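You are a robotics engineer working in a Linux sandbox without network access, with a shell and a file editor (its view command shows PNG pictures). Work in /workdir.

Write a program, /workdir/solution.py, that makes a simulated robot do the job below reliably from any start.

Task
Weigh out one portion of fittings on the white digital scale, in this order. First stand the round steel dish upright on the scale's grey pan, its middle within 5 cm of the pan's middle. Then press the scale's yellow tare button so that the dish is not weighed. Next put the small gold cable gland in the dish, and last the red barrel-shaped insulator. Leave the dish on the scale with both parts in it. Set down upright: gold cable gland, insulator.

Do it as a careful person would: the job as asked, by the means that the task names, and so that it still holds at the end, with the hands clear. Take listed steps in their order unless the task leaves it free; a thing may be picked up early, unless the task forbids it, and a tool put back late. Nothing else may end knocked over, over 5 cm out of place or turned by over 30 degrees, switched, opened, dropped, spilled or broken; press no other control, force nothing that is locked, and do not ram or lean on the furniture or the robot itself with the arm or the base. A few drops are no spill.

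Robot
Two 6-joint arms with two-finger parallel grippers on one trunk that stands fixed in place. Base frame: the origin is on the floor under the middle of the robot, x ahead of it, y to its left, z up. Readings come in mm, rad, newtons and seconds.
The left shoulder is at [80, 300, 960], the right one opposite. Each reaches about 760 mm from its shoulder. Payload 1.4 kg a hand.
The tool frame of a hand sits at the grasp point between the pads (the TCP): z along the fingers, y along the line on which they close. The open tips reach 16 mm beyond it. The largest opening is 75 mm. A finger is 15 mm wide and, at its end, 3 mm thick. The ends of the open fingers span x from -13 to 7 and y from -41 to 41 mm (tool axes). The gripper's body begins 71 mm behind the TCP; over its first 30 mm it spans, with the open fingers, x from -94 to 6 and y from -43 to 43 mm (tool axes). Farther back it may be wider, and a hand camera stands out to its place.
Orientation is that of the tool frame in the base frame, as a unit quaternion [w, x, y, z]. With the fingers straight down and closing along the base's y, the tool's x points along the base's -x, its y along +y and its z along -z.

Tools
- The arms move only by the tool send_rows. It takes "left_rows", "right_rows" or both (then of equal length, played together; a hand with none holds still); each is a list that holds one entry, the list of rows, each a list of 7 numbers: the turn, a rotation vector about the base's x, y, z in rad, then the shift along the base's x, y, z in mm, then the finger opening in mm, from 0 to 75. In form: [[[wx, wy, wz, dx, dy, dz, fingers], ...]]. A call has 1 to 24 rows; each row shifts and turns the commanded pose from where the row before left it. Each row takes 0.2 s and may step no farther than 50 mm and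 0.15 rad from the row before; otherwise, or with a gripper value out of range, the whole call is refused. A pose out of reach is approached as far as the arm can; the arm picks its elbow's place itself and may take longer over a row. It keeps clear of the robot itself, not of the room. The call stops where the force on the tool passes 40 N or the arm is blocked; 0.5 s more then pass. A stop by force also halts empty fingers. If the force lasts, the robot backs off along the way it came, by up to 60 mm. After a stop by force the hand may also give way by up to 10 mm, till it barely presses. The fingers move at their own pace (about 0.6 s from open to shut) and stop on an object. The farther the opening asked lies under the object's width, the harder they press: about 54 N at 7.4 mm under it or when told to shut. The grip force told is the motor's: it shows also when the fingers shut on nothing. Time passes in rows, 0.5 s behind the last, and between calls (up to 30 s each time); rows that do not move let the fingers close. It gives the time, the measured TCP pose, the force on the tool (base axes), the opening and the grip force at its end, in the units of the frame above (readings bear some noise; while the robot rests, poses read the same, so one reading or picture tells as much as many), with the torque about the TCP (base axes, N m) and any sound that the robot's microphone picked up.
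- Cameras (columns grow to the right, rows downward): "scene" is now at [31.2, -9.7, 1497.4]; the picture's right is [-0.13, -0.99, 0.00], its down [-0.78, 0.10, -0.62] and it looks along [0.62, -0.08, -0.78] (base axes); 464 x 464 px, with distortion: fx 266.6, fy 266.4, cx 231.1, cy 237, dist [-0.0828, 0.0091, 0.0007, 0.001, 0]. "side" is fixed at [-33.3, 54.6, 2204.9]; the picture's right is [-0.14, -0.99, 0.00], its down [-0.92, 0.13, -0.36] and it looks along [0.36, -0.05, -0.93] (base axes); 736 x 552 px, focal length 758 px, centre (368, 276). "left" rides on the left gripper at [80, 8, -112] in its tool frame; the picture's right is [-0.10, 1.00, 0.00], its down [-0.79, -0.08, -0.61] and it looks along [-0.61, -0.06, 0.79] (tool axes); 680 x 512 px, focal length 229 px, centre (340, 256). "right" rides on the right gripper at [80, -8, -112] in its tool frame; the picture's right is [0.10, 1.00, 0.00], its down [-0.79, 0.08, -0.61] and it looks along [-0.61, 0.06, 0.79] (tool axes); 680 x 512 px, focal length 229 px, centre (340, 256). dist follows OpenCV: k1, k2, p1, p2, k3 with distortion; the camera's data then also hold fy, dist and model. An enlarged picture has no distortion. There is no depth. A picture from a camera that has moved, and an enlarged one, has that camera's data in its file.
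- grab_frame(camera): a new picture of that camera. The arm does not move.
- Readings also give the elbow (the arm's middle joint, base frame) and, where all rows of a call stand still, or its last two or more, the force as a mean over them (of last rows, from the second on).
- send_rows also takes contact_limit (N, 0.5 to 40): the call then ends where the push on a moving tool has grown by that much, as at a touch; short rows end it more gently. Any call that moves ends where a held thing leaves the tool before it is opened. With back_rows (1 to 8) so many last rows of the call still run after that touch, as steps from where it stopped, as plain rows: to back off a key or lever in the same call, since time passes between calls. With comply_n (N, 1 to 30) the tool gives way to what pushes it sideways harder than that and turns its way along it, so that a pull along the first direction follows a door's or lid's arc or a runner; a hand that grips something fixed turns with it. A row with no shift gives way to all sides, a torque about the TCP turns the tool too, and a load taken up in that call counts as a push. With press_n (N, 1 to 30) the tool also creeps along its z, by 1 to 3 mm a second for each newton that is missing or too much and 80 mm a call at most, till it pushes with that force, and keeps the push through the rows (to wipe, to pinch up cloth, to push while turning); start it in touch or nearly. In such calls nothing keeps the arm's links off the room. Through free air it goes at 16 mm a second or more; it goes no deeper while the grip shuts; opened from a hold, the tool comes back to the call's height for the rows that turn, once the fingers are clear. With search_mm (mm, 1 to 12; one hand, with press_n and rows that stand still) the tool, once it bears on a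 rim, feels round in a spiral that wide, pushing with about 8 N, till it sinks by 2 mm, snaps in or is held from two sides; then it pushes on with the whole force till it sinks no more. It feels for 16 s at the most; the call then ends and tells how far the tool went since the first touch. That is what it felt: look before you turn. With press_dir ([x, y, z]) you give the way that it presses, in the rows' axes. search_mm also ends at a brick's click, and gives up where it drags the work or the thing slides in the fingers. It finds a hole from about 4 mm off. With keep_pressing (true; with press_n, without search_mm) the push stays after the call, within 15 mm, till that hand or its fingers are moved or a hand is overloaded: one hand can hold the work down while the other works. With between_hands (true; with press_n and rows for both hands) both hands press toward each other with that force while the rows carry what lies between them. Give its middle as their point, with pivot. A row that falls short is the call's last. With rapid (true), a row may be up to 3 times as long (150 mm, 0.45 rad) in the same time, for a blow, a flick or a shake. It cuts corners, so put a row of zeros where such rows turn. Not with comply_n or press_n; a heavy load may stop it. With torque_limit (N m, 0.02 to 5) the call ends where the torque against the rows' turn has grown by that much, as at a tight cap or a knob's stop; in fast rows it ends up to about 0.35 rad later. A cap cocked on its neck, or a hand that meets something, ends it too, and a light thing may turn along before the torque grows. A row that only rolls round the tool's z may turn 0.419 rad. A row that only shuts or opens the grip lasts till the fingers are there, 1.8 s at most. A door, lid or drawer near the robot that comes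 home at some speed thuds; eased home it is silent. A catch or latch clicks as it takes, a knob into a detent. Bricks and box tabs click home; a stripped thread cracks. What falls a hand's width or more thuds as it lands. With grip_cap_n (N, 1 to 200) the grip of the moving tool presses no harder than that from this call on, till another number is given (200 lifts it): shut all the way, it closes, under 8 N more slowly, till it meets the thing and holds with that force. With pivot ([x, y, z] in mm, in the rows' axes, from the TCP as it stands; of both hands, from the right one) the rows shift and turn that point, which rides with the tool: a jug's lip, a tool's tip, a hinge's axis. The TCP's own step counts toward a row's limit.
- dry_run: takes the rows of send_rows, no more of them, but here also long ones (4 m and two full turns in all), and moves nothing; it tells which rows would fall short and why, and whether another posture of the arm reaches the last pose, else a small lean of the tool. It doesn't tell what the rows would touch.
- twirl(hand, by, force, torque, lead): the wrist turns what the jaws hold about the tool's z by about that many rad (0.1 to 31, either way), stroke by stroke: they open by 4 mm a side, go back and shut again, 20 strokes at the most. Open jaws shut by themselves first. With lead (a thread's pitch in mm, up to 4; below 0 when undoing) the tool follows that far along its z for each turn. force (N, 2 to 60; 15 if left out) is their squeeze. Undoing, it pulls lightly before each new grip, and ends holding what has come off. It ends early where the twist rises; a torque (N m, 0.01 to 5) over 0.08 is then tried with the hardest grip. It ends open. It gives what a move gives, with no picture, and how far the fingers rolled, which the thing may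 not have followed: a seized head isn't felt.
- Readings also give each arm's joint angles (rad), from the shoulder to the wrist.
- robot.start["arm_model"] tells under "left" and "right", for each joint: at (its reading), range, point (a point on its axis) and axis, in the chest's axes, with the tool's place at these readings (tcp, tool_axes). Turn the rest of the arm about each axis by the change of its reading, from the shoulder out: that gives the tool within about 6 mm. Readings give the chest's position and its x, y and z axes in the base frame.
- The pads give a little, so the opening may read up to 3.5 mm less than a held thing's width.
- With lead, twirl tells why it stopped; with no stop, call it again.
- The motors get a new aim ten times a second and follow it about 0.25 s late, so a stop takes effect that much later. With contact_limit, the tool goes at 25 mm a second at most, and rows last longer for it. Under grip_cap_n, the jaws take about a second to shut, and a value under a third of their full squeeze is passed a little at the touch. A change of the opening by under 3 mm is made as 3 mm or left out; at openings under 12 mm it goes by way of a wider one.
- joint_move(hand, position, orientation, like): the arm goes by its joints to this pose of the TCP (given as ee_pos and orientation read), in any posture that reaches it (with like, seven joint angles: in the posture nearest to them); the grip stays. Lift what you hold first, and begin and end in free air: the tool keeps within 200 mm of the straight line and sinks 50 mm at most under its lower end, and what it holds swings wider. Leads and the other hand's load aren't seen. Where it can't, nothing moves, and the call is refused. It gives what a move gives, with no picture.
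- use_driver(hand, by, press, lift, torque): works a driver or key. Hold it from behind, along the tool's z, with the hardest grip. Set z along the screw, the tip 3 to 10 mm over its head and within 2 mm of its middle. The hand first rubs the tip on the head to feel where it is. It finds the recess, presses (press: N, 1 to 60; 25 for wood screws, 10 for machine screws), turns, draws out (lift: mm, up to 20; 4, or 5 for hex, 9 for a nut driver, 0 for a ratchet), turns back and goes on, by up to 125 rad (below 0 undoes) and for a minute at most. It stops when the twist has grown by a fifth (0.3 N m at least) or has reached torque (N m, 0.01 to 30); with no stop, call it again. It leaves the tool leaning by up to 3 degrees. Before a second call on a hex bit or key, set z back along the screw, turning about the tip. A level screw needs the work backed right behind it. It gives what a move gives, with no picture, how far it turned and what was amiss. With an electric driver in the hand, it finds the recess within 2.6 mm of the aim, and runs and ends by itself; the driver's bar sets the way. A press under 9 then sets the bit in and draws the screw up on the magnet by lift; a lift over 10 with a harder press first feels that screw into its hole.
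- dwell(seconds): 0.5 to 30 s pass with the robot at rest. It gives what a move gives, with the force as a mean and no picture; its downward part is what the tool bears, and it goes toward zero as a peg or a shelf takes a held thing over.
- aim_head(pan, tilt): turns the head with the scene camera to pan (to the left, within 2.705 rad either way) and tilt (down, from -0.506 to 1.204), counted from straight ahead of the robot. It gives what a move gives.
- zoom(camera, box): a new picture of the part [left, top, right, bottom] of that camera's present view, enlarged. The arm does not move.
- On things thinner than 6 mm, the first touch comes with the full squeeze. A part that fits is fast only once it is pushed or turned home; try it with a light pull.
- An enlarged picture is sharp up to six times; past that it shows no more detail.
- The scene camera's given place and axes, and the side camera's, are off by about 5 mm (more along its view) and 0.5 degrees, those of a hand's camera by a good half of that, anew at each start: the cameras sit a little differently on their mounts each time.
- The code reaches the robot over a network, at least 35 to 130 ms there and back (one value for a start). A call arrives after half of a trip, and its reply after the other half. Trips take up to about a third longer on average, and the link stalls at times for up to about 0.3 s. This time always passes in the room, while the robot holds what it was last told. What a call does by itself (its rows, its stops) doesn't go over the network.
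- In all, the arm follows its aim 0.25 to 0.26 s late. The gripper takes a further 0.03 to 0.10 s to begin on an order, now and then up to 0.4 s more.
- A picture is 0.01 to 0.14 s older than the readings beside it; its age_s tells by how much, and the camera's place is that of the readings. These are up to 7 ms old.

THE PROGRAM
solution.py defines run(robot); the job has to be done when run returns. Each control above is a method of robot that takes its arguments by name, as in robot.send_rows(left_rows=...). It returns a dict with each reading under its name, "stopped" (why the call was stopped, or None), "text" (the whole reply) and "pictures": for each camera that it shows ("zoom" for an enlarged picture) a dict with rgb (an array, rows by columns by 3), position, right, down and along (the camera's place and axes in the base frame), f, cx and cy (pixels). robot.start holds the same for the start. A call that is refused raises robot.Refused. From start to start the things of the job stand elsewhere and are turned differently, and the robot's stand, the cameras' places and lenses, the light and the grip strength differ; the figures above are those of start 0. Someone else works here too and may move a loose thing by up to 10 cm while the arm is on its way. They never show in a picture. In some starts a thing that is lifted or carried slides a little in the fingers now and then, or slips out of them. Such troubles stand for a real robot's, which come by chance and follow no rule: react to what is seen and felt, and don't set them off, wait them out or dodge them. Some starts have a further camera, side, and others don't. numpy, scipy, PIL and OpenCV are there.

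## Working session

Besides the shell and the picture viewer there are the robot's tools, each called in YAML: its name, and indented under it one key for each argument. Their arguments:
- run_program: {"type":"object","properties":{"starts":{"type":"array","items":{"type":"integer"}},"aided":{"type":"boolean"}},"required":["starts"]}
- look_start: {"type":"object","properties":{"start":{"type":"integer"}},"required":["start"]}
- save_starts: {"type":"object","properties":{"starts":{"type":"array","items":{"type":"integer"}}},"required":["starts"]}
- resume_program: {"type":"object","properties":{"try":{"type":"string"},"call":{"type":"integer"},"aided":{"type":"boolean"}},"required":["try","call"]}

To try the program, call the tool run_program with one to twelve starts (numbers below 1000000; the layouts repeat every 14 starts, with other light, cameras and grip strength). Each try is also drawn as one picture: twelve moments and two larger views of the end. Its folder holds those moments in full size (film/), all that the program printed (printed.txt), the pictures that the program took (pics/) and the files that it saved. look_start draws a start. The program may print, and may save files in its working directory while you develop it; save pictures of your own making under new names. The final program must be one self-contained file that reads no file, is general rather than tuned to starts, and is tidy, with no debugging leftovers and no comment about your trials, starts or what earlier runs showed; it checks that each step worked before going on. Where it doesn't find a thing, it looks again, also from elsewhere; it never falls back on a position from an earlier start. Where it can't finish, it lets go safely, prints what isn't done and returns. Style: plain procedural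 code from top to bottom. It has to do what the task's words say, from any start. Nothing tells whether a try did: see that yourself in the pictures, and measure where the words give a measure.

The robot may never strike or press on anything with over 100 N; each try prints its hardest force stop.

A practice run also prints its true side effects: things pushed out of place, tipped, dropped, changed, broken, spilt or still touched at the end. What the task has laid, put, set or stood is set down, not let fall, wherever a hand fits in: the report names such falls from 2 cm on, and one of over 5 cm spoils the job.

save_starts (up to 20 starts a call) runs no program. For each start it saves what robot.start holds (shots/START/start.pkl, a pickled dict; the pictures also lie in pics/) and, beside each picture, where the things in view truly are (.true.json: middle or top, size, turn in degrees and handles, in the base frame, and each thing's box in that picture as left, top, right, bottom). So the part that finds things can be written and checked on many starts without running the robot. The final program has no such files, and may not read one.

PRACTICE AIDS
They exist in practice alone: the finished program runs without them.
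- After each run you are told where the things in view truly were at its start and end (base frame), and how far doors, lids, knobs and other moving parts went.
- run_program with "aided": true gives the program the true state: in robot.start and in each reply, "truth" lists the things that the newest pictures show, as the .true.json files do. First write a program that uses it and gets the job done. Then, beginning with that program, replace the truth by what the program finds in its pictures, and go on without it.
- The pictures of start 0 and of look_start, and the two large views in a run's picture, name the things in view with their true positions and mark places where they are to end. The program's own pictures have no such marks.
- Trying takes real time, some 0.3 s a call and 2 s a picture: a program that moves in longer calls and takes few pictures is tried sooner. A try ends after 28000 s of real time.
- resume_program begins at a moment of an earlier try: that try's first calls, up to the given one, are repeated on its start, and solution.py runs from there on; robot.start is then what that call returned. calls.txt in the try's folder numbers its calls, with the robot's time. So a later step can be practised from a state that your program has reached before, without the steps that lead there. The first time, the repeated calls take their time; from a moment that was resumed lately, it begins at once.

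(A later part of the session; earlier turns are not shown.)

run_program:
  starts: [0,2,3,4,5,6,7,12]
  aided: true

```text
start 0: the program ran to its end; ended at 198 s after 147 calls; force stops 0; side effects: none; picture: runs/007_start0/film.png
truly, at the start (base frame, mm): steel parts dish middle [499.0, 116.0, 881.0], turned 106.0 degrees; counting scale pan top [599.0, -150.0, 957.0], turned -90.0 degrees; counting scale tare button middle [433.0, -175.0, 914.0], slid to -0.0 (shut 0.0, open 4.0); gold cable gland middle [347.0, -229.0, 877.0], turned -179.0 degrees; parts dish top [499.0, 116.0, 874.0], turned 106.0 degrees; busbar insulator middle [367.0, 83.0, 880.0], turned 150.0 degrees; article dial middle [429.0, -245.0, 892.0], turned to 0.0 degrees (shut 0.0, open 120.0); terminal block middle [415.0, -420.0, 885.0], turned -90.0 degrees; terminal block middle [415.0, -470.0, 885.0], turned -90.0 degrees; terminal block middle [415.0, -520.0, 885.0], turned -90.0 degrees; store counter second drawer middle [538.0, -375.0, 735.0], slid to 0.0 (shut 0.0, open 360.0); counting scale middle [589.0, -150.0, 908.0], turned -90.0 degrees; white-tab relay middle [379.0, -630.0, 888.0], turned -90.0 degrees; store counter first drawer middle [538.0, 575.0, 735.0], slid to 0.0 (shut 0.0, open 360.0); booking dial middle [735.0, 380.0, 898.0], turned to 0.0 degrees (shut 0.0, open 120.0); white-tab relay middle [379.0, -685.0, 888.0], turned -90.0 degrees
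truly, at the end (base frame, mm): steel parts dish middle [599.0, -146.0, 978.0], turned 88.0 degrees; counting scale pan top [599.0, -150.0, 957.0], turned -90.0 degrees; counting scale tare button middle [433.0, -175.0, 914.0], slid to -0.0 (shut 0.0, open 4.0); gold cable gland middle [623.0, -123.0, 988.0], turned -125.0 degrees; parts dish top [599.0, -146.0, 971.0], turned 88.0 degrees; busbar insulator middle [574.0, -161.0, 991.0], turned 109.0 degrees; terminal block middle [415.0, -420.0, 885.0], turned -90.0 degrees; terminal block middle [415.0, -370.0, 885.0], turned -90.0 degrees; terminal block middle [415.0, -470.0, 885.0], turned -90.0 degrees; terminal block middle [415.0, -520.0, 885.0], turned -90.0 degrees; article dial middle [429.0, -245.0, 892.0], turned to 0.0 degrees (shut 0.0, open 120.0); white-tab relay middle [379.0, -630.0, 888.0], turned -90.0 degrees; white-tab relay middle [379.0, -685.0, 888.0], turned -90.0 degrees; ticket printer print button middle [625.0, -550.0, 966.0], slid to -0.0 (shut 0.0, open 4.0); white-tab relay middle [379.0, -740.0, 888.0], turned -90.0 degrees; store counter second drawer middle [538.0, -375.0, 735.0], slid to 0.0 (shut 0.0, open 360.0)
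truly, parts that move: counting scale tare button slides from 0 (shut) to 4 (open) mm: -0 at the start, -0 to 4 on the way, -0 at the end; article dial turns from 0 (shut) to 120 (open) degrees: 0 at the start, 0 to 0 on the way, 0 at the end; store counter second drawer slides from 0 (shut) to 360 (open) mm: 0 at the start, 0 to 0 on the way, 0 at the end; store counter first drawer slides from 0 (shut) to 360 (open) mm: 0 at the start, 0 to 0 on the way, 0 at the end; booking dial turns from 0 (shut) to 120 (open) degrees: 0 at the start, 0 to 0 on the way, 0 at the end; ticket printer print button slides from 0 (shut) to 4 (open) mm: -0 at the start, -0 to -0 on the way, -0 at the end

start 2: the program ran to its end; ended at 212 s after 160 calls; force stops 0; side effects: none; picture: runs/007_start2/film.png
truly, at the start (base frame, mm): steel parts dish middle [510.0, 449.0, 881.0], turned -37.0 degrees; counting scale pan top [683.0, 150.0, 957.0], turned -90.0 degrees; counting scale tare button middle [517.0, 125.0, 914.0], slid to -0.0 (shut 0.0, open 4.0); gold cable gland middle [397.0, 73.0, 877.0], turned -155.0 degrees; parts dish top [510.0, 449.0, 874.0], turned -37.0 degrees; busbar insulator middle [464.0, 224.0, 880.0], turned 146.0 degrees; terminal block middle [415.0, -220.0, 885.0], turned -90.0 degrees; white-tab relay middle [463.0, -330.0, 888.0], turned -90.0 degrees; terminal block middle [415.0, -170.0, 885.0], turned -90.0 degrees; white-tab relay middle [463.0, -385.0, 888.0], turned -90.0 degrees; white-tab relay middle [463.0, -440.0, 888.0], turned -90.0 degrees; terminal block middle [415.0, -120.0, 885.0], turned -90.0 degrees; terminal block middle [415.0, -70.0, 885.0], turned -90.0 degrees; ticket printer print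 button middle [625.0, -250.0, 966.0], slid to -0.0 (shut 0.0, open 4.0); ticket printer middle [665.0, -250.0, 910.0], turned -90.0 degrees; store counter second drawer middle [538.0, -75.0, 735.0], slid to 0.0 (shut 0.0, open 360.0)
truly, at the end (base frame, mm): steel parts dish middle [656.0, 156.0, 978.0], turned -93.0 degrees; counting scale pan top [683.0, 150.0, 957.0], turned -90.0 degrees; counting scale tare button middle [517.0, 125.0, 914.0], slid to -0.0 (shut 0.0, open 4.0); gold cable gland middle [674.0, 180.0, 988.0], turned -130.0 degrees; parts dish top [656.0, 156.0, 971.0], turned -93.0 degrees; busbar insulator middle [632.0, 145.0, 991.0], turned 152.0 degrees; white-tab relay middle [463.0, -385.0, 888.0], turned -90.0 degrees; white-tab relay middle [463.0, -440.0, 888.0], turned -90.0 degrees; white-tab relay middle [463.0, -330.0, 888.0], turned -90.0 degrees; terminal block middle [415.0, -220.0, 885.0], turned -90.0 degrees; terminal block middle [415.0, -170.0, 885.0], turned -90.0 degrees; terminal block middle [415.0, -120.0, 885.0], turned -90.0 degrees; ticket printer print button middle [625.0, -250.0, 966.0], slid to -0.0 (shut 0.0, open 4.0); terminal block middle [415.0, -70.0, 885.0], turned -90.0 degrees; lug drawer middle [-23.0, -583.0, 864.0], slid to 0.0 (shut 0.0, open 208.0); ticket printer middle [665.0, -250.0, 910.0], turned -90.0 degrees
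truly, parts that move: counting scale tare button slides from 0 (shut) to 4 (open) mm: -0 at the start, -0 to 3.9 on the way, -0 at the end; ticket printer print button slides from 0 (shut) to 4 (open) mm: -0 at the start, -0 to -0 on the way, -0 at the end; store counter second drawer slides from 0 (shut) to 360 (open) mm: 0 at the start, 0 to 0 on the way, 0 at the end; lug drawer slides from 0 (shut) to 208 (open) mm: 0 at the start, 0 to 0 on the way, 0 at the end; article dial turns from 0 (shut) to 120 (open) degrees: 0 at the start, 0 to 0 on the way, 0 at the end; booking dial turns from 0 (shut) to 120 (open) degrees: -0 at the start, -0 to -0 on the way, -0 at the end

start 3: the program ran to its end; ended at 258 s after 182 calls; force stops 0; side effects: none; picture: runs/007_start3/film.png
truly, at the start (base frame, mm): steel parts dish middle [585.0, 225.0, 881.0], turned -132.0 degrees; counting scale pan top [685.0, -49.0, 957.0], turned -90.0 degrees; counting scale tare button middle [519.0, -74.0, 914.0], slid to -0.0 (shut 0.0, open 4.0); gold cable gland middle [451.0, -95.0, 877.0], turned -132.0 degrees; parts dish top [585.0, 225.0, 874.0], turned -132.0 degrees; busbar insulator middle [448.0, 12.0, 880.0], turned 149.0 degrees; terminal block middle [465.0, -320.0, 885.0], turned -90.0 degrees; terminal block middle [465.0, -370.0, 885.0], turned -90.0 degrees; terminal block middle [465.0, -420.0, 885.0], turned -90.0 degrees; terminal block middle [465.0, -470.0, 885.0], turned -90.0 degrees; article dial middle [515.0, -144.0, 892.0], turned to 0.0 degrees (shut 0.0, open 120.0); white-tab relay middle [465.0, -529.0, 888.0], turned -90.0 degrees; store counter second drawer middle [588.0, -325.0, 735.0], slid to 0.0 (shut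 0.0, open 360.0); white-tab relay middle [465.0, -584.0, 888.0], turned -90.0 degrees; ticket printer print button middle [675.0, -500.0, 966.0], slid to -0.0 (shut 0.0, open 4.0); ticket printer middle [715.0, -500.0, 910.0], turned -90.0 degrees
truly, at the end (base frame, mm): steel parts dish middle [657.0, -54.0, 978.0], turned -171.0 degrees; counting scale pan top [685.0, -49.0, 957.0], turned -90.0 degrees; counting scale tare button middle [519.0, -74.0, 914.0], slid to -0.0 (shut 0.0, open 4.0); gold cable gland middle [650.0, -23.0, 988.0], turned -138.0 degrees; parts dish top [657.0, -54.0, 971.0], turned -171.0 degrees; busbar insulator middle [645.0, -77.0, 991.0], turned 142.0 degrees; terminal block middle [465.0, -420.0, 885.0], turned -90.0 degrees; terminal block middle [465.0, -370.0, 885.0], turned -90.0 degrees; terminal block middle [465.0, -470.0, 885.0], turned -90.0 degrees; terminal block middle [465.0, -320.0, 885.0], turned -90.0 degrees; white-tab relay middle [465.0, -529.0, 888.0], turned -90.0 degrees; white-tab relay middle [465.0, -584.0, 888.0], turned -90.0 degrees; white-tab relay middle [465.0, -639.0, 888.0], turned -90.0 degrees; article dial middle [515.0, -144.0, 892.0], turned to 0.0 degrees (shut 0.0, open 120.0); ticket printer print button middle [675.0, -500.0, 966.0], slid to -0.0 (shut 0.0, open 4.0); ticket printer middle [715.0, -500.0, 910.0], turned -90.0 degrees
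truly, parts that move: counting scale tare button slides from 0 (shut) to 4 (open) mm: -0 at the start, -0 to 4 on the way, -0 at the end; article dial turns from 0 (shut) to 120 (open) degrees: 0 at the start, 0 to 0 on the way, 0 at the end; store counter second drawer slides from 0 (shut) to 360 (open) mm: 0 at the start, 0 to 0 on the way, 0 at the end; ticket printer print button slides from 0 (shut) to 4 (open) mm: -0 at the start, -0 to -0 on the way, -0 at the end; booking dial turns from 0 (shut) to 120 (open) degrees: 0 at the start, 0 to 0 on the way, 0 at the end

start 4: the program ran to its end; ended at 200 s after 158 calls; force stops 0; side effects: none; picture: runs/007_start4/film.png
truly, at the start (base frame, mm): steel parts dish middle [572.0, 157.0, 881.0], turned 157.0 degrees; counting scale pan top [635.0, -192.0, 957.0], turned -90.0 degrees; counting scale tare button middle [469.0, -217.0, 914.0], slid to -0.0 (shut 0.0, open 4.0); gold cable gland middle [347.0, -192.0, 877.0], turned -178.0 degrees; parts dish top [572.0, 157.0, 874.0], turned 157.0 degrees; busbar insulator middle [434.0, -161.0, 880.0], turned 105.0 degrees; terminal block middle [415.0, -370.0, 885.0], turned -90.0 degrees; article dial middle [465.0, -287.0, 892.0], turned to 0.0 degrees (shut 0.0, open 120.0); terminal block middle [415.0, -420.0, 885.0], turned -90.0 degrees; terminal block middle [415.0, -470.0, 885.0], turned -90.0 degrees; terminal block middle [415.0, -520.0, 885.0], turned -90.0 degrees; store counter second drawer middle [538.0, -375.0, 735.0], slid to 0.0 (shut 0.0, open 360.0); counting scale middle [625.0, -192.0, 908.0], turned -90.0 degrees; store counter first drawer middle [538.0, 575.0, 735.0], slid to 0.0 (shut 0.0, open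 360.0); booking dial middle [735.0, 380.0, 898.0], turned to -0.0 degrees (shut 0.0, open 120.0); white-tab relay middle [415.0, -672.0, 888.0], turned -90.0 degrees
truly, at the end (base frame, mm): steel parts dish middle [635.0, -187.0, 978.0], turned 113.0 degrees; counting scale pan top [635.0, -192.0, 957.0], turned -90.0 degrees; counting scale tare button middle [469.0, -217.0, 914.0], slid to -0.0 (shut 0.0, open 4.0); gold cable gland middle [652.0, -158.0, 988.0], turned 132.0 degrees; parts dish top [635.0, -187.0, 971.0], turned 113.0 degrees; busbar insulator middle [615.0, -200.0, 991.0], turned 95.0 degrees; terminal block middle [415.0, -420.0, 885.0], turned -90.0 degrees; terminal block middle [415.0, -370.0, 885.0], turned -90.0 degrees; terminal block middle [415.0, -470.0, 885.0], turned -90.0 degrees; terminal block middle [415.0, -520.0, 885.0], turned -90.0 degrees; article dial middle [465.0, -287.0, 892.0], turned to 0.0 degrees (shut 0.0, open 120.0); white-tab relay middle [415.0, -672.0, 888.0], turned -90.0 degrees; ticket printer print button middle [625.0, -550.0, 966.0], slid to -0.0 (shut 0.0, open 4.0); white-tab relay middle [415.0, -727.0, 888.0], turned -90.0 degrees; store counter second drawer middle [538.0, -375.0, 735.0], slid to 0.0 (shut 0.0, open 360.0); ticket printer middle [665.0, -550.0, 910.0], turned -90.0 degrees
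truly, parts that move: counting scale tare button slides from 0 (shut) to 4 (open) mm: -0 at the start, -0 to 3.3 on the way, -0 at the end; article dial turns from 0 (shut) to 120 (open) degrees: 0 at the start, 0 to 0 on the way, 0 at the end; store counter second drawer slides from 0 (shut) to 360 (open) mm: 0 at the start, 0 to 0 on the way, 0 at the end; store counter first drawer slides from 0 (shut) to 360 (open) mm: 0 at the start, 0 to 0 on the way, 0 at the end; booking dial turns from 0 (shut) to 120 (open) degrees: -0 at the start, -0 to -0 on the way, -0 at the end; ticket printer print button slides from 0 (shut) to 4 (open) mm: -0 at the start, -0 to -0 on the way, -0 at the end

start 5: the program ran to its end; ended at 196 s after 161 calls; force stops 0; side effects: none; picture: runs/007_start5/film.png
truly, at the start (base frame, mm): steel parts dish middle [550.0, 22.0, 881.0], turned -171.0 degrees; counting scale pan top [666.0, -250.0, 957.0], turned -90.0 degrees; counting scale tare button middle [500.0, -275.0, 914.0], slid to -0.0 (shut 0.0, open 4.0); gold cable gland middle [441.0, -373.0, 877.0], turned 131.0 degrees; parts dish top [550.0, 22.0, 874.0], turned -171.0 degrees; busbar insulator middle [434.0, -189.0, 880.0], turned 99.0 degrees; terminal block middle [415.0, -470.0, 885.0], turned -90.0 degrees; terminal block middle [415.0, -520.0, 885.0], turned -90.0 degrees; terminal block middle [415.0, -570.0, 885.0], turned -90.0 degrees; counting scale middle [656.0, -250.0, 908.0], turned -90.0 degrees; store counter second drawer middle [538.0, -475.0, 735.0], slid to 0.0 (shut 0.0, open 360.0); store counter first drawer middle [538.0, 475.0, 735.0], slid to 0.0 (shut 0.0, open 360.0); terminal block middle [415.0,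 -620.0, 885.0], turned -90.0 degrees; booking dial middle [735.0, 280.0, 898.0], turned to 0.0 degrees (shut 0.0, open 120.0); job tray middle [535.0, 650.0, 890.0], turned -90.0 degrees; ticket printer print button middle [625.0, -650.0, 966.0], slid to -0.0 (shut 0.0, open 4.0)
truly, at the end (base frame, mm): steel parts dish middle [668.0, -247.0, 978.0], turned 162.0 degrees; counting scale pan top [666.0, -250.0, 957.0], turned -90.0 degrees; counting scale tare button middle [500.0, -275.0, 914.0], slid to -0.0 (shut 0.0, open 4.0); gold cable gland middle [686.0, -219.0, 988.0], turned 160.0 degrees; parts dish top [668.0, -247.0, 971.0], turned 162.0 degrees; busbar insulator middle [644.0, -254.0, 991.0], turned 86.0 degrees; terminal block middle [415.0, -470.0, 885.0], turned -90.0 degrees; terminal block middle [415.0, -520.0, 885.0], turned -90.0 degrees; article dial middle [496.0, -345.0, 892.0], turned to 0.0 degrees (shut 0.0, open 120.0); terminal block middle [415.0, -570.0, 885.0], turned -90.0 degrees; terminal block middle [415.0, -620.0, 885.0], turned -90.0 degrees; white-tab relay middle [446.0, -730.0, 888.0], turned -90.0 degrees; job tray middle [535.0, 650.0, 890.0], turned -90.0 degrees; ticket printer print button middle [625.0, -650.0, 966.0], slid to -0.0 (shut 0.0, open 4.0); store counter second drawer middle [538.0, -475.0, 735.0], slid to 0.0 (shut 0.0, open 360.0); store counter first drawer middle [538.0, 475.0, 735.0], slid to 0.0 (shut 0.0, open 360.0)
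truly, parts that move: counting scale tare button slides from 0 (shut) to 4 (open) mm: -0 at the start, -0 to 2.6 on the way, -0 at the end; store counter second drawer slides from 0 (shut) to 360 (open) mm: 0 at the start, 0 to 0 on the way, 0 at the end; store counter first drawer slides from 0 (shut) to 360 (open) mm: 0 at the start, 0 to 0 on the way, 0 at the end; booking dial turns from 0 (shut) to 120 (open) degrees: 0 at the start, 0 to 0 on the way, 0 at the end; ticket printer print button slides from 0 (shut) to 4 (open) mm: -0 at the start, -0 to -0 on the way, -0 at the end; article dial turns from 0 (shut) to 120 (open) degrees: 0 at the start, 0 to 0 on the way, 0 at the end

start 6: the program ran to its end; ended at 208 s after 157 calls; force stops 0; side effects: none; picture: runs/007_start6/film.png
truly, at the start (base frame, mm): steel parts dish middle [637.0, 77.0, 881.0], turned 179.0 degrees; counting scale pan top [622.0, -200.0, 957.0], turned -90.0 degrees; counting scale tare button middle [456.0, -225.0, 914.0], slid to -0.0 (shut 0.0, open 4.0); gold cable gland middle [350.0, -119.0, 877.0], turned -33.0 degrees; parts dish top [637.0, 77.0, 874.0], turned 179.0 degrees; busbar insulator middle [368.0, -37.0, 880.0], turned 98.0 degrees; terminal block middle [365.0, -420.0, 885.0], turned -90.0 degrees; article dial middle [452.0, -295.0, 892.0], turned to 0.0 degrees (shut 0.0, open 120.0); terminal block middle [365.0, -470.0, 885.0], turned -90.0 degrees; terminal block middle [365.0, -520.0, 885.0], turned -90.0 degrees; store counter second drawer middle [488.0, -425.0, 735.0], slid to 0.0 (shut 0.0, open 360.0); terminal block middle [365.0, -570.0, 885.0], turned -90.0 degrees; store counter first drawer middle [488.0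, 525.0, 735.0], slid to 0.0 (shut 0.0, open 360.0); booking dial middle [685.0, 330.0, 898.0], turned to 0.0 degrees (shut 0.0, open 120.0); counting scale middle [612.0, -200.0, 908.0], turned -90.0 degrees; white-tab relay middle [402.0, -680.0, 888.0], turned -90.0 degrees
truly, at the end (base frame, mm): steel parts dish middle [625.0, -195.0, 978.0], turned 160.0 degrees; counting scale pan top [622.0, -200.0, 957.0], turned -90.0 degrees; counting scale tare button middle [456.0, -225.0, 914.0], slid to -0.0 (shut 0.0, open 4.0); gold cable gland middle [657.0, -204.0, 988.0], turned -21.0 degrees; parts dish top [625.0, -195.0, 971.0], turned 160.0 degrees; busbar insulator middle [603.0, -185.0, 991.0], turned 71.0 degrees; terminal block middle [365.0, -420.0, 885.0], turned -90.0 degrees; terminal block middle [365.0, -470.0, 885.0], turned -90.0 degrees; terminal block middle [365.0, -520.0, 885.0], turned -90.0 degrees; terminal block middle [365.0, -570.0, 885.0], turned -90.0 degrees; article dial middle [452.0, -295.0, 892.0], turned to 0.0 degrees (shut 0.0, open 120.0); white-tab relay middle [402.0, -680.0, 888.0], turned -90.0 degrees; ticket printer print button middle [575.0, -600.0, 966.0], slid to -0.0 (shut 0.0, open 4.0); store counter second drawer middle [488.0, -425.0, 735.0], slid to 0.0 (shut 0.0, open 360.0); white-tab relay middle [402.0, -735.0, 888.0], turned -90.0 degrees; ticket printer middle [615.0, -600.0, 910.0], turned -90.0 degrees
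truly, parts that move: counting scale tare button slides from 0 (shut) to 4 (open) mm: -0 at the start, -0 to 3.5 on the way, -0 at the end; article dial turns from 0 (shut) to 120 (open) degrees: 0 at the start, 0 to 0 on the way, 0 at the end; store counter second drawer slides from 0 (shut) to 360 (open) mm: 0 at the start, 0 to 0 on the way, 0 at the end; store counter first drawer slides from 0 (shut) to 360 (open) mm: 0 at the start, 0 to 0 on the way, 0 at the end; booking dial turns from 0 (shut) to 120 (open) degrees: 0 at the start, 0 to 0 on the way, 0 at the end; ticket printer print button slides from 0 (shut) to 4 (open) mm: -0 at the start, -0 to -0 on the way, -0 at the end; ticket roll cover turns from 0 (shut) to 95 (open) degrees: -0 at the start, -0 to -0 on the way, -0 at the end

start 7: the program ran to its end; ended at 208 s after 155 calls; force stops 0; side effects: insulator a tipped; busbar insulator was let fall 4 cm into its place; picture: runs/007_start7/film.png
truly, at the start (base frame, mm): steel parts dish middle [517.0, 246.0, 881.0], turned 173.0 degrees; counting scale pan top [693.0, -50.0, 957.0], turned -90.0 degrees; counting scale tare button middle [527.0, -75.0, 914.0], slid to -0.0 (shut 0.0, open 4.0); gold cable gland middle [378.0, -69.0, 877.0], turned 22.0 degrees; parts dish top [517.0, 246.0, 874.0], turned 173.0 degrees; busbar insulator middle [394.0, 131.0, 880.0], turned 44.0 degrees; terminal block middle [415.0, -320.0, 885.0], turned -90.0 degrees; terminal block middle [415.0, -270.0, 885.0], turned -90.0 degrees; terminal block middle [415.0, -370.0, 885.0], turned -90.0 degrees; terminal block middle [415.0, -420.0, 885.0], turned -90.0 degrees; article dial middle [523.0, -145.0, 892.0], turned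 to 0.0 degrees (shut 0.0, open 120.0); store counter second drawer middle [538.0, -275.0, 735.0], slid to 0.0 (shut 0.0, open 360.0); white-tab relay middle [473.0, -530.0, 888.0], turned -90.0 degrees; white-tab relay middle [473.0, -585.0, 888.0], turned -90.0 degrees; ticket printer print button middle [625.0, -450.0, 966.0], slid to -0.0 (shut 0.0, open 4.0); ticket printer middle [665.0, -450.0, 910.0], turned -90.0 degrees
truly, at the end (base frame, mm): steel parts dish middle [660.0, -58.0, 978.0], turned 138.0 degrees; counting scale pan top [693.0, -50.0, 957.0], turned -90.0 degrees; counting scale tare button middle [527.0, -75.0, 914.0], slid to -0.0 (shut 0.0, open 4.0); gold cable gland middle [654.0, -27.0, 988.0], turned 24.0 degrees; parts dish top [660.0, -58.0, 971.0], turned 138.0 degrees; busbar insulator middle [436.0, 62.0, 878.0], turned -46.0 degrees; terminal block middle [415.0, -420.0, 885.0], turned -90.0 degrees; terminal block middle [415.0, -370.0, 885.0], turned -90.0 degrees; terminal block middle [415.0, -320.0, 885.0], turned -90.0 degrees; terminal block middle [415.0, -270.0, 885.0], turned -90.0 degrees; white-tab relay middle [473.0, -530.0, 888.0], turned -90.0 degrees; white-tab relay middle [473.0, -585.0, 888.0], turned -90.0 degrees; white-tab relay middle [473.0, -640.0, 888.0], turned -90.0 degrees; ticket printer print button middle [625.0, -450.0, 966.0], slid to -0.0 (shut 0.0, open 4.0); article dial middle [523.0, -145.0, 892.0], turned to 0.0 degrees (shut 0.0, open 120.0); ticket printer middle [665.0, -450.0, 910.0], turned -90.0 degrees
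truly, parts that move: counting scale tare button slides from 0 (shut) to 4 (open) mm: -0 at the start, -0 to 4 on the way, -0 at the end; article dial turns from 0 (shut) to 120 (open) degrees: 0 at the start, 0 to 0 on the way, 0 at the end; store counter second drawer slides from 0 (shut) to 360 (open) mm: 0 at the start, 0 to 0 on the way, 0 at the end; ticket printer print button slides from 0 (shut) to 4 (open) mm: -0 at the start, -0 to -0 on the way, -0 at the end; booking dial turns from 0 (shut) to 120 (open) degrees: -0 at the start, -0 to -0 on the way, -0 at the end
the right hand was stopped: stopped in row 5 (right hand): the held thing left the tool; the commanded pose is now the measured one
~~^^^^^^^^^^^^^^^
  File "solution.py", line 921, in run
    step(job, *what)
    ~~~~^^^^^^^^^^^^
  File "solution.py", line 974, in g
    try: out = f(*a, **k)
               ~^^^^^^^^^
  File "solution.py", line 893, in put_part
    survey(job, [name])
    ~~~~~~^^^^^^^^^^^^^
  File "solution.py", line 974, in g
    try: out = f(*a, **k)
               ~^^^^^^^^^
  File "solution.py", line 788, in survey
    if TRUTH[_KEY[name]]['tilt'] > 10: raise SystemError(name + ' is tipped')
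                                       ^^^^^^^^^^^^^^^^^^^^^^^^^^^^^^^^^^^^^^
SystemError: insulator is tipped

start 12: the program ran to its end; ended at 175 s after 133 calls; force stops 0; side effects: gland gold tipped; gland gold on the floor; gland gold was dropped, not set down; picture: runs/007_start12/film.png
truly, at the start (base frame, mm): steel parts dish middle [674.0, 194.0, 881.0], turned -101.0 degrees; counting scale pan top [685.0, -63.0, 957.0], turned -90.0 degrees; counting scale tare button middle [519.0, -88.0, 914.0], slid to -0.0 (shut 0.0, open 4.0); gold cable gland middle [416.0, -170.0, 877.0], turned 71.0 degrees; parts dish top [674.0, 194.0, 874.0], turned -101.0 degrees; busbar insulator middle [452.0, 30.0, 880.0], turned 149.0 degrees; terminal block middle [465.0, -320.0, 885.0], turned -90.0 degrees; terminal block middle [465.0, -370.0, 885.0], turned -90.0 degrees; terminal block middle [465.0, -420.0, 885.0], turned -90.0 degrees; terminal block middle [465.0, -470.0, 885.0], turned -90.0 degrees; article dial middle [515.0, -158.0, 892.0], turned to 0.0 degrees (shut 0.0, open 120.0); store counter second drawer middle [588.0, -325.0, 735.0], slid to 0.0 (shut 0.0, open 360.0); white-tab relay middle [465.0, -543.0, 888.0], turned -90.0 degrees; white-tab relay middle [465.0, -598.0, 888.0], turned -90.0 degrees; ticket printer print button middle [675.0, -500.0, 966.0], slid to -0.0 (shut 0.0, open 4.0); white-tab relay middle [465.0, -653.0, 888.0], turned -90.0 degrees
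truly, at the end (base frame, mm): steel parts dish middle [655.0, -64.0, 978.0], turned -137.0 degrees; counting scale pan top [685.0, -63.0, 957.0], turned -90.0 degrees; counting scale tare button middle [519.0, -88.0, 914.0], slid to -0.0 (shut 0.0, open 4.0); gold cable gland middle [306.0, -448.0, 14.0], turned 57.0 degrees; parts dish top [655.0, -64.0, 971.0], turned -137.0 degrees; busbar insulator middle [452.0, 30.0, 880.0], turned 149.0 degrees; terminal block middle [465.0, -420.0, 885.0], turned -90.0 degrees; terminal block middle [465.0, -470.0, 885.0], turned -90.0 degrees; terminal block middle [465.0, -370.0, 885.0], turned -90.0 degrees; white-tab relay middle [465.0, -543.0, 888.0], turned -90.0 degrees; terminal block middle [465.0, -320.0, 885.0], turned -90.0 degrees; white-tab relay middle [465.0, -598.0, 888.0], turned -90.0 degrees; white-tab relay middle [465.0, -653.0, 888.0], turned -90.0 degrees; sensor drawer middle [28.0, -833.0, 1204.0], slid to 0.0 (shut 0.0, open 208.0)
truly, parts that move: counting scale tare button slides from 0 (shut) to 4 (open) mm: -0 at the start, -0 to 2.8 on the way, -0 at the end; article dial turns from 0 (shut) to 120 (open) degrees: 0 at the start, 0 to 0 on the way, 0 at the end; store counter second drawer slides from 0 (shut) to 360 (open) mm: 0 at the start, 0 to 0 on the way, 0 at the end; ticket printer print button slides from 0 (shut) to 4 (open) mm: -0 at the start, -0 to -0 on the way, -0 at the end; booking dial turns from 0 (shut) to 120 (open) degrees: -0 at the start, -0 to -0 on the way, -0 at the end; sensor drawer slides from 0 (shut) to 208 (open) mm: 0 at the start, 0 to 0 on the way, 0 at the end
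the right hand is held up
the gland is no longer where it was
  ~~~~^^^^^^^^^^^^^^^
  File "solution.py", line 921, in run
    step(job, *what)
    ~~~~^^^^^^^^^^^^
  File "solution.py", line 974, in g
    try: out = f(*a, **k)
               ~^^^^^^^^^
  File "solution.py", line 893, in put_part
    survey(job, [name])
    ~~~~~~^^^^^^^^^^^^^
  File "solution.py", line 974, in g
    try: out = f(*a, **k)
               ~^^^^^^^^^
  File "solution.py", line 788, in survey
    if TRUTH[_KEY[name]]['tilt'] > 10: raise SystemError(name + ' is tipped')
                                       ^^^^^^^^^^^^^^^^^^^^^^^^^^^^^^^^^^^^^^
SystemError: gland is tipped
```

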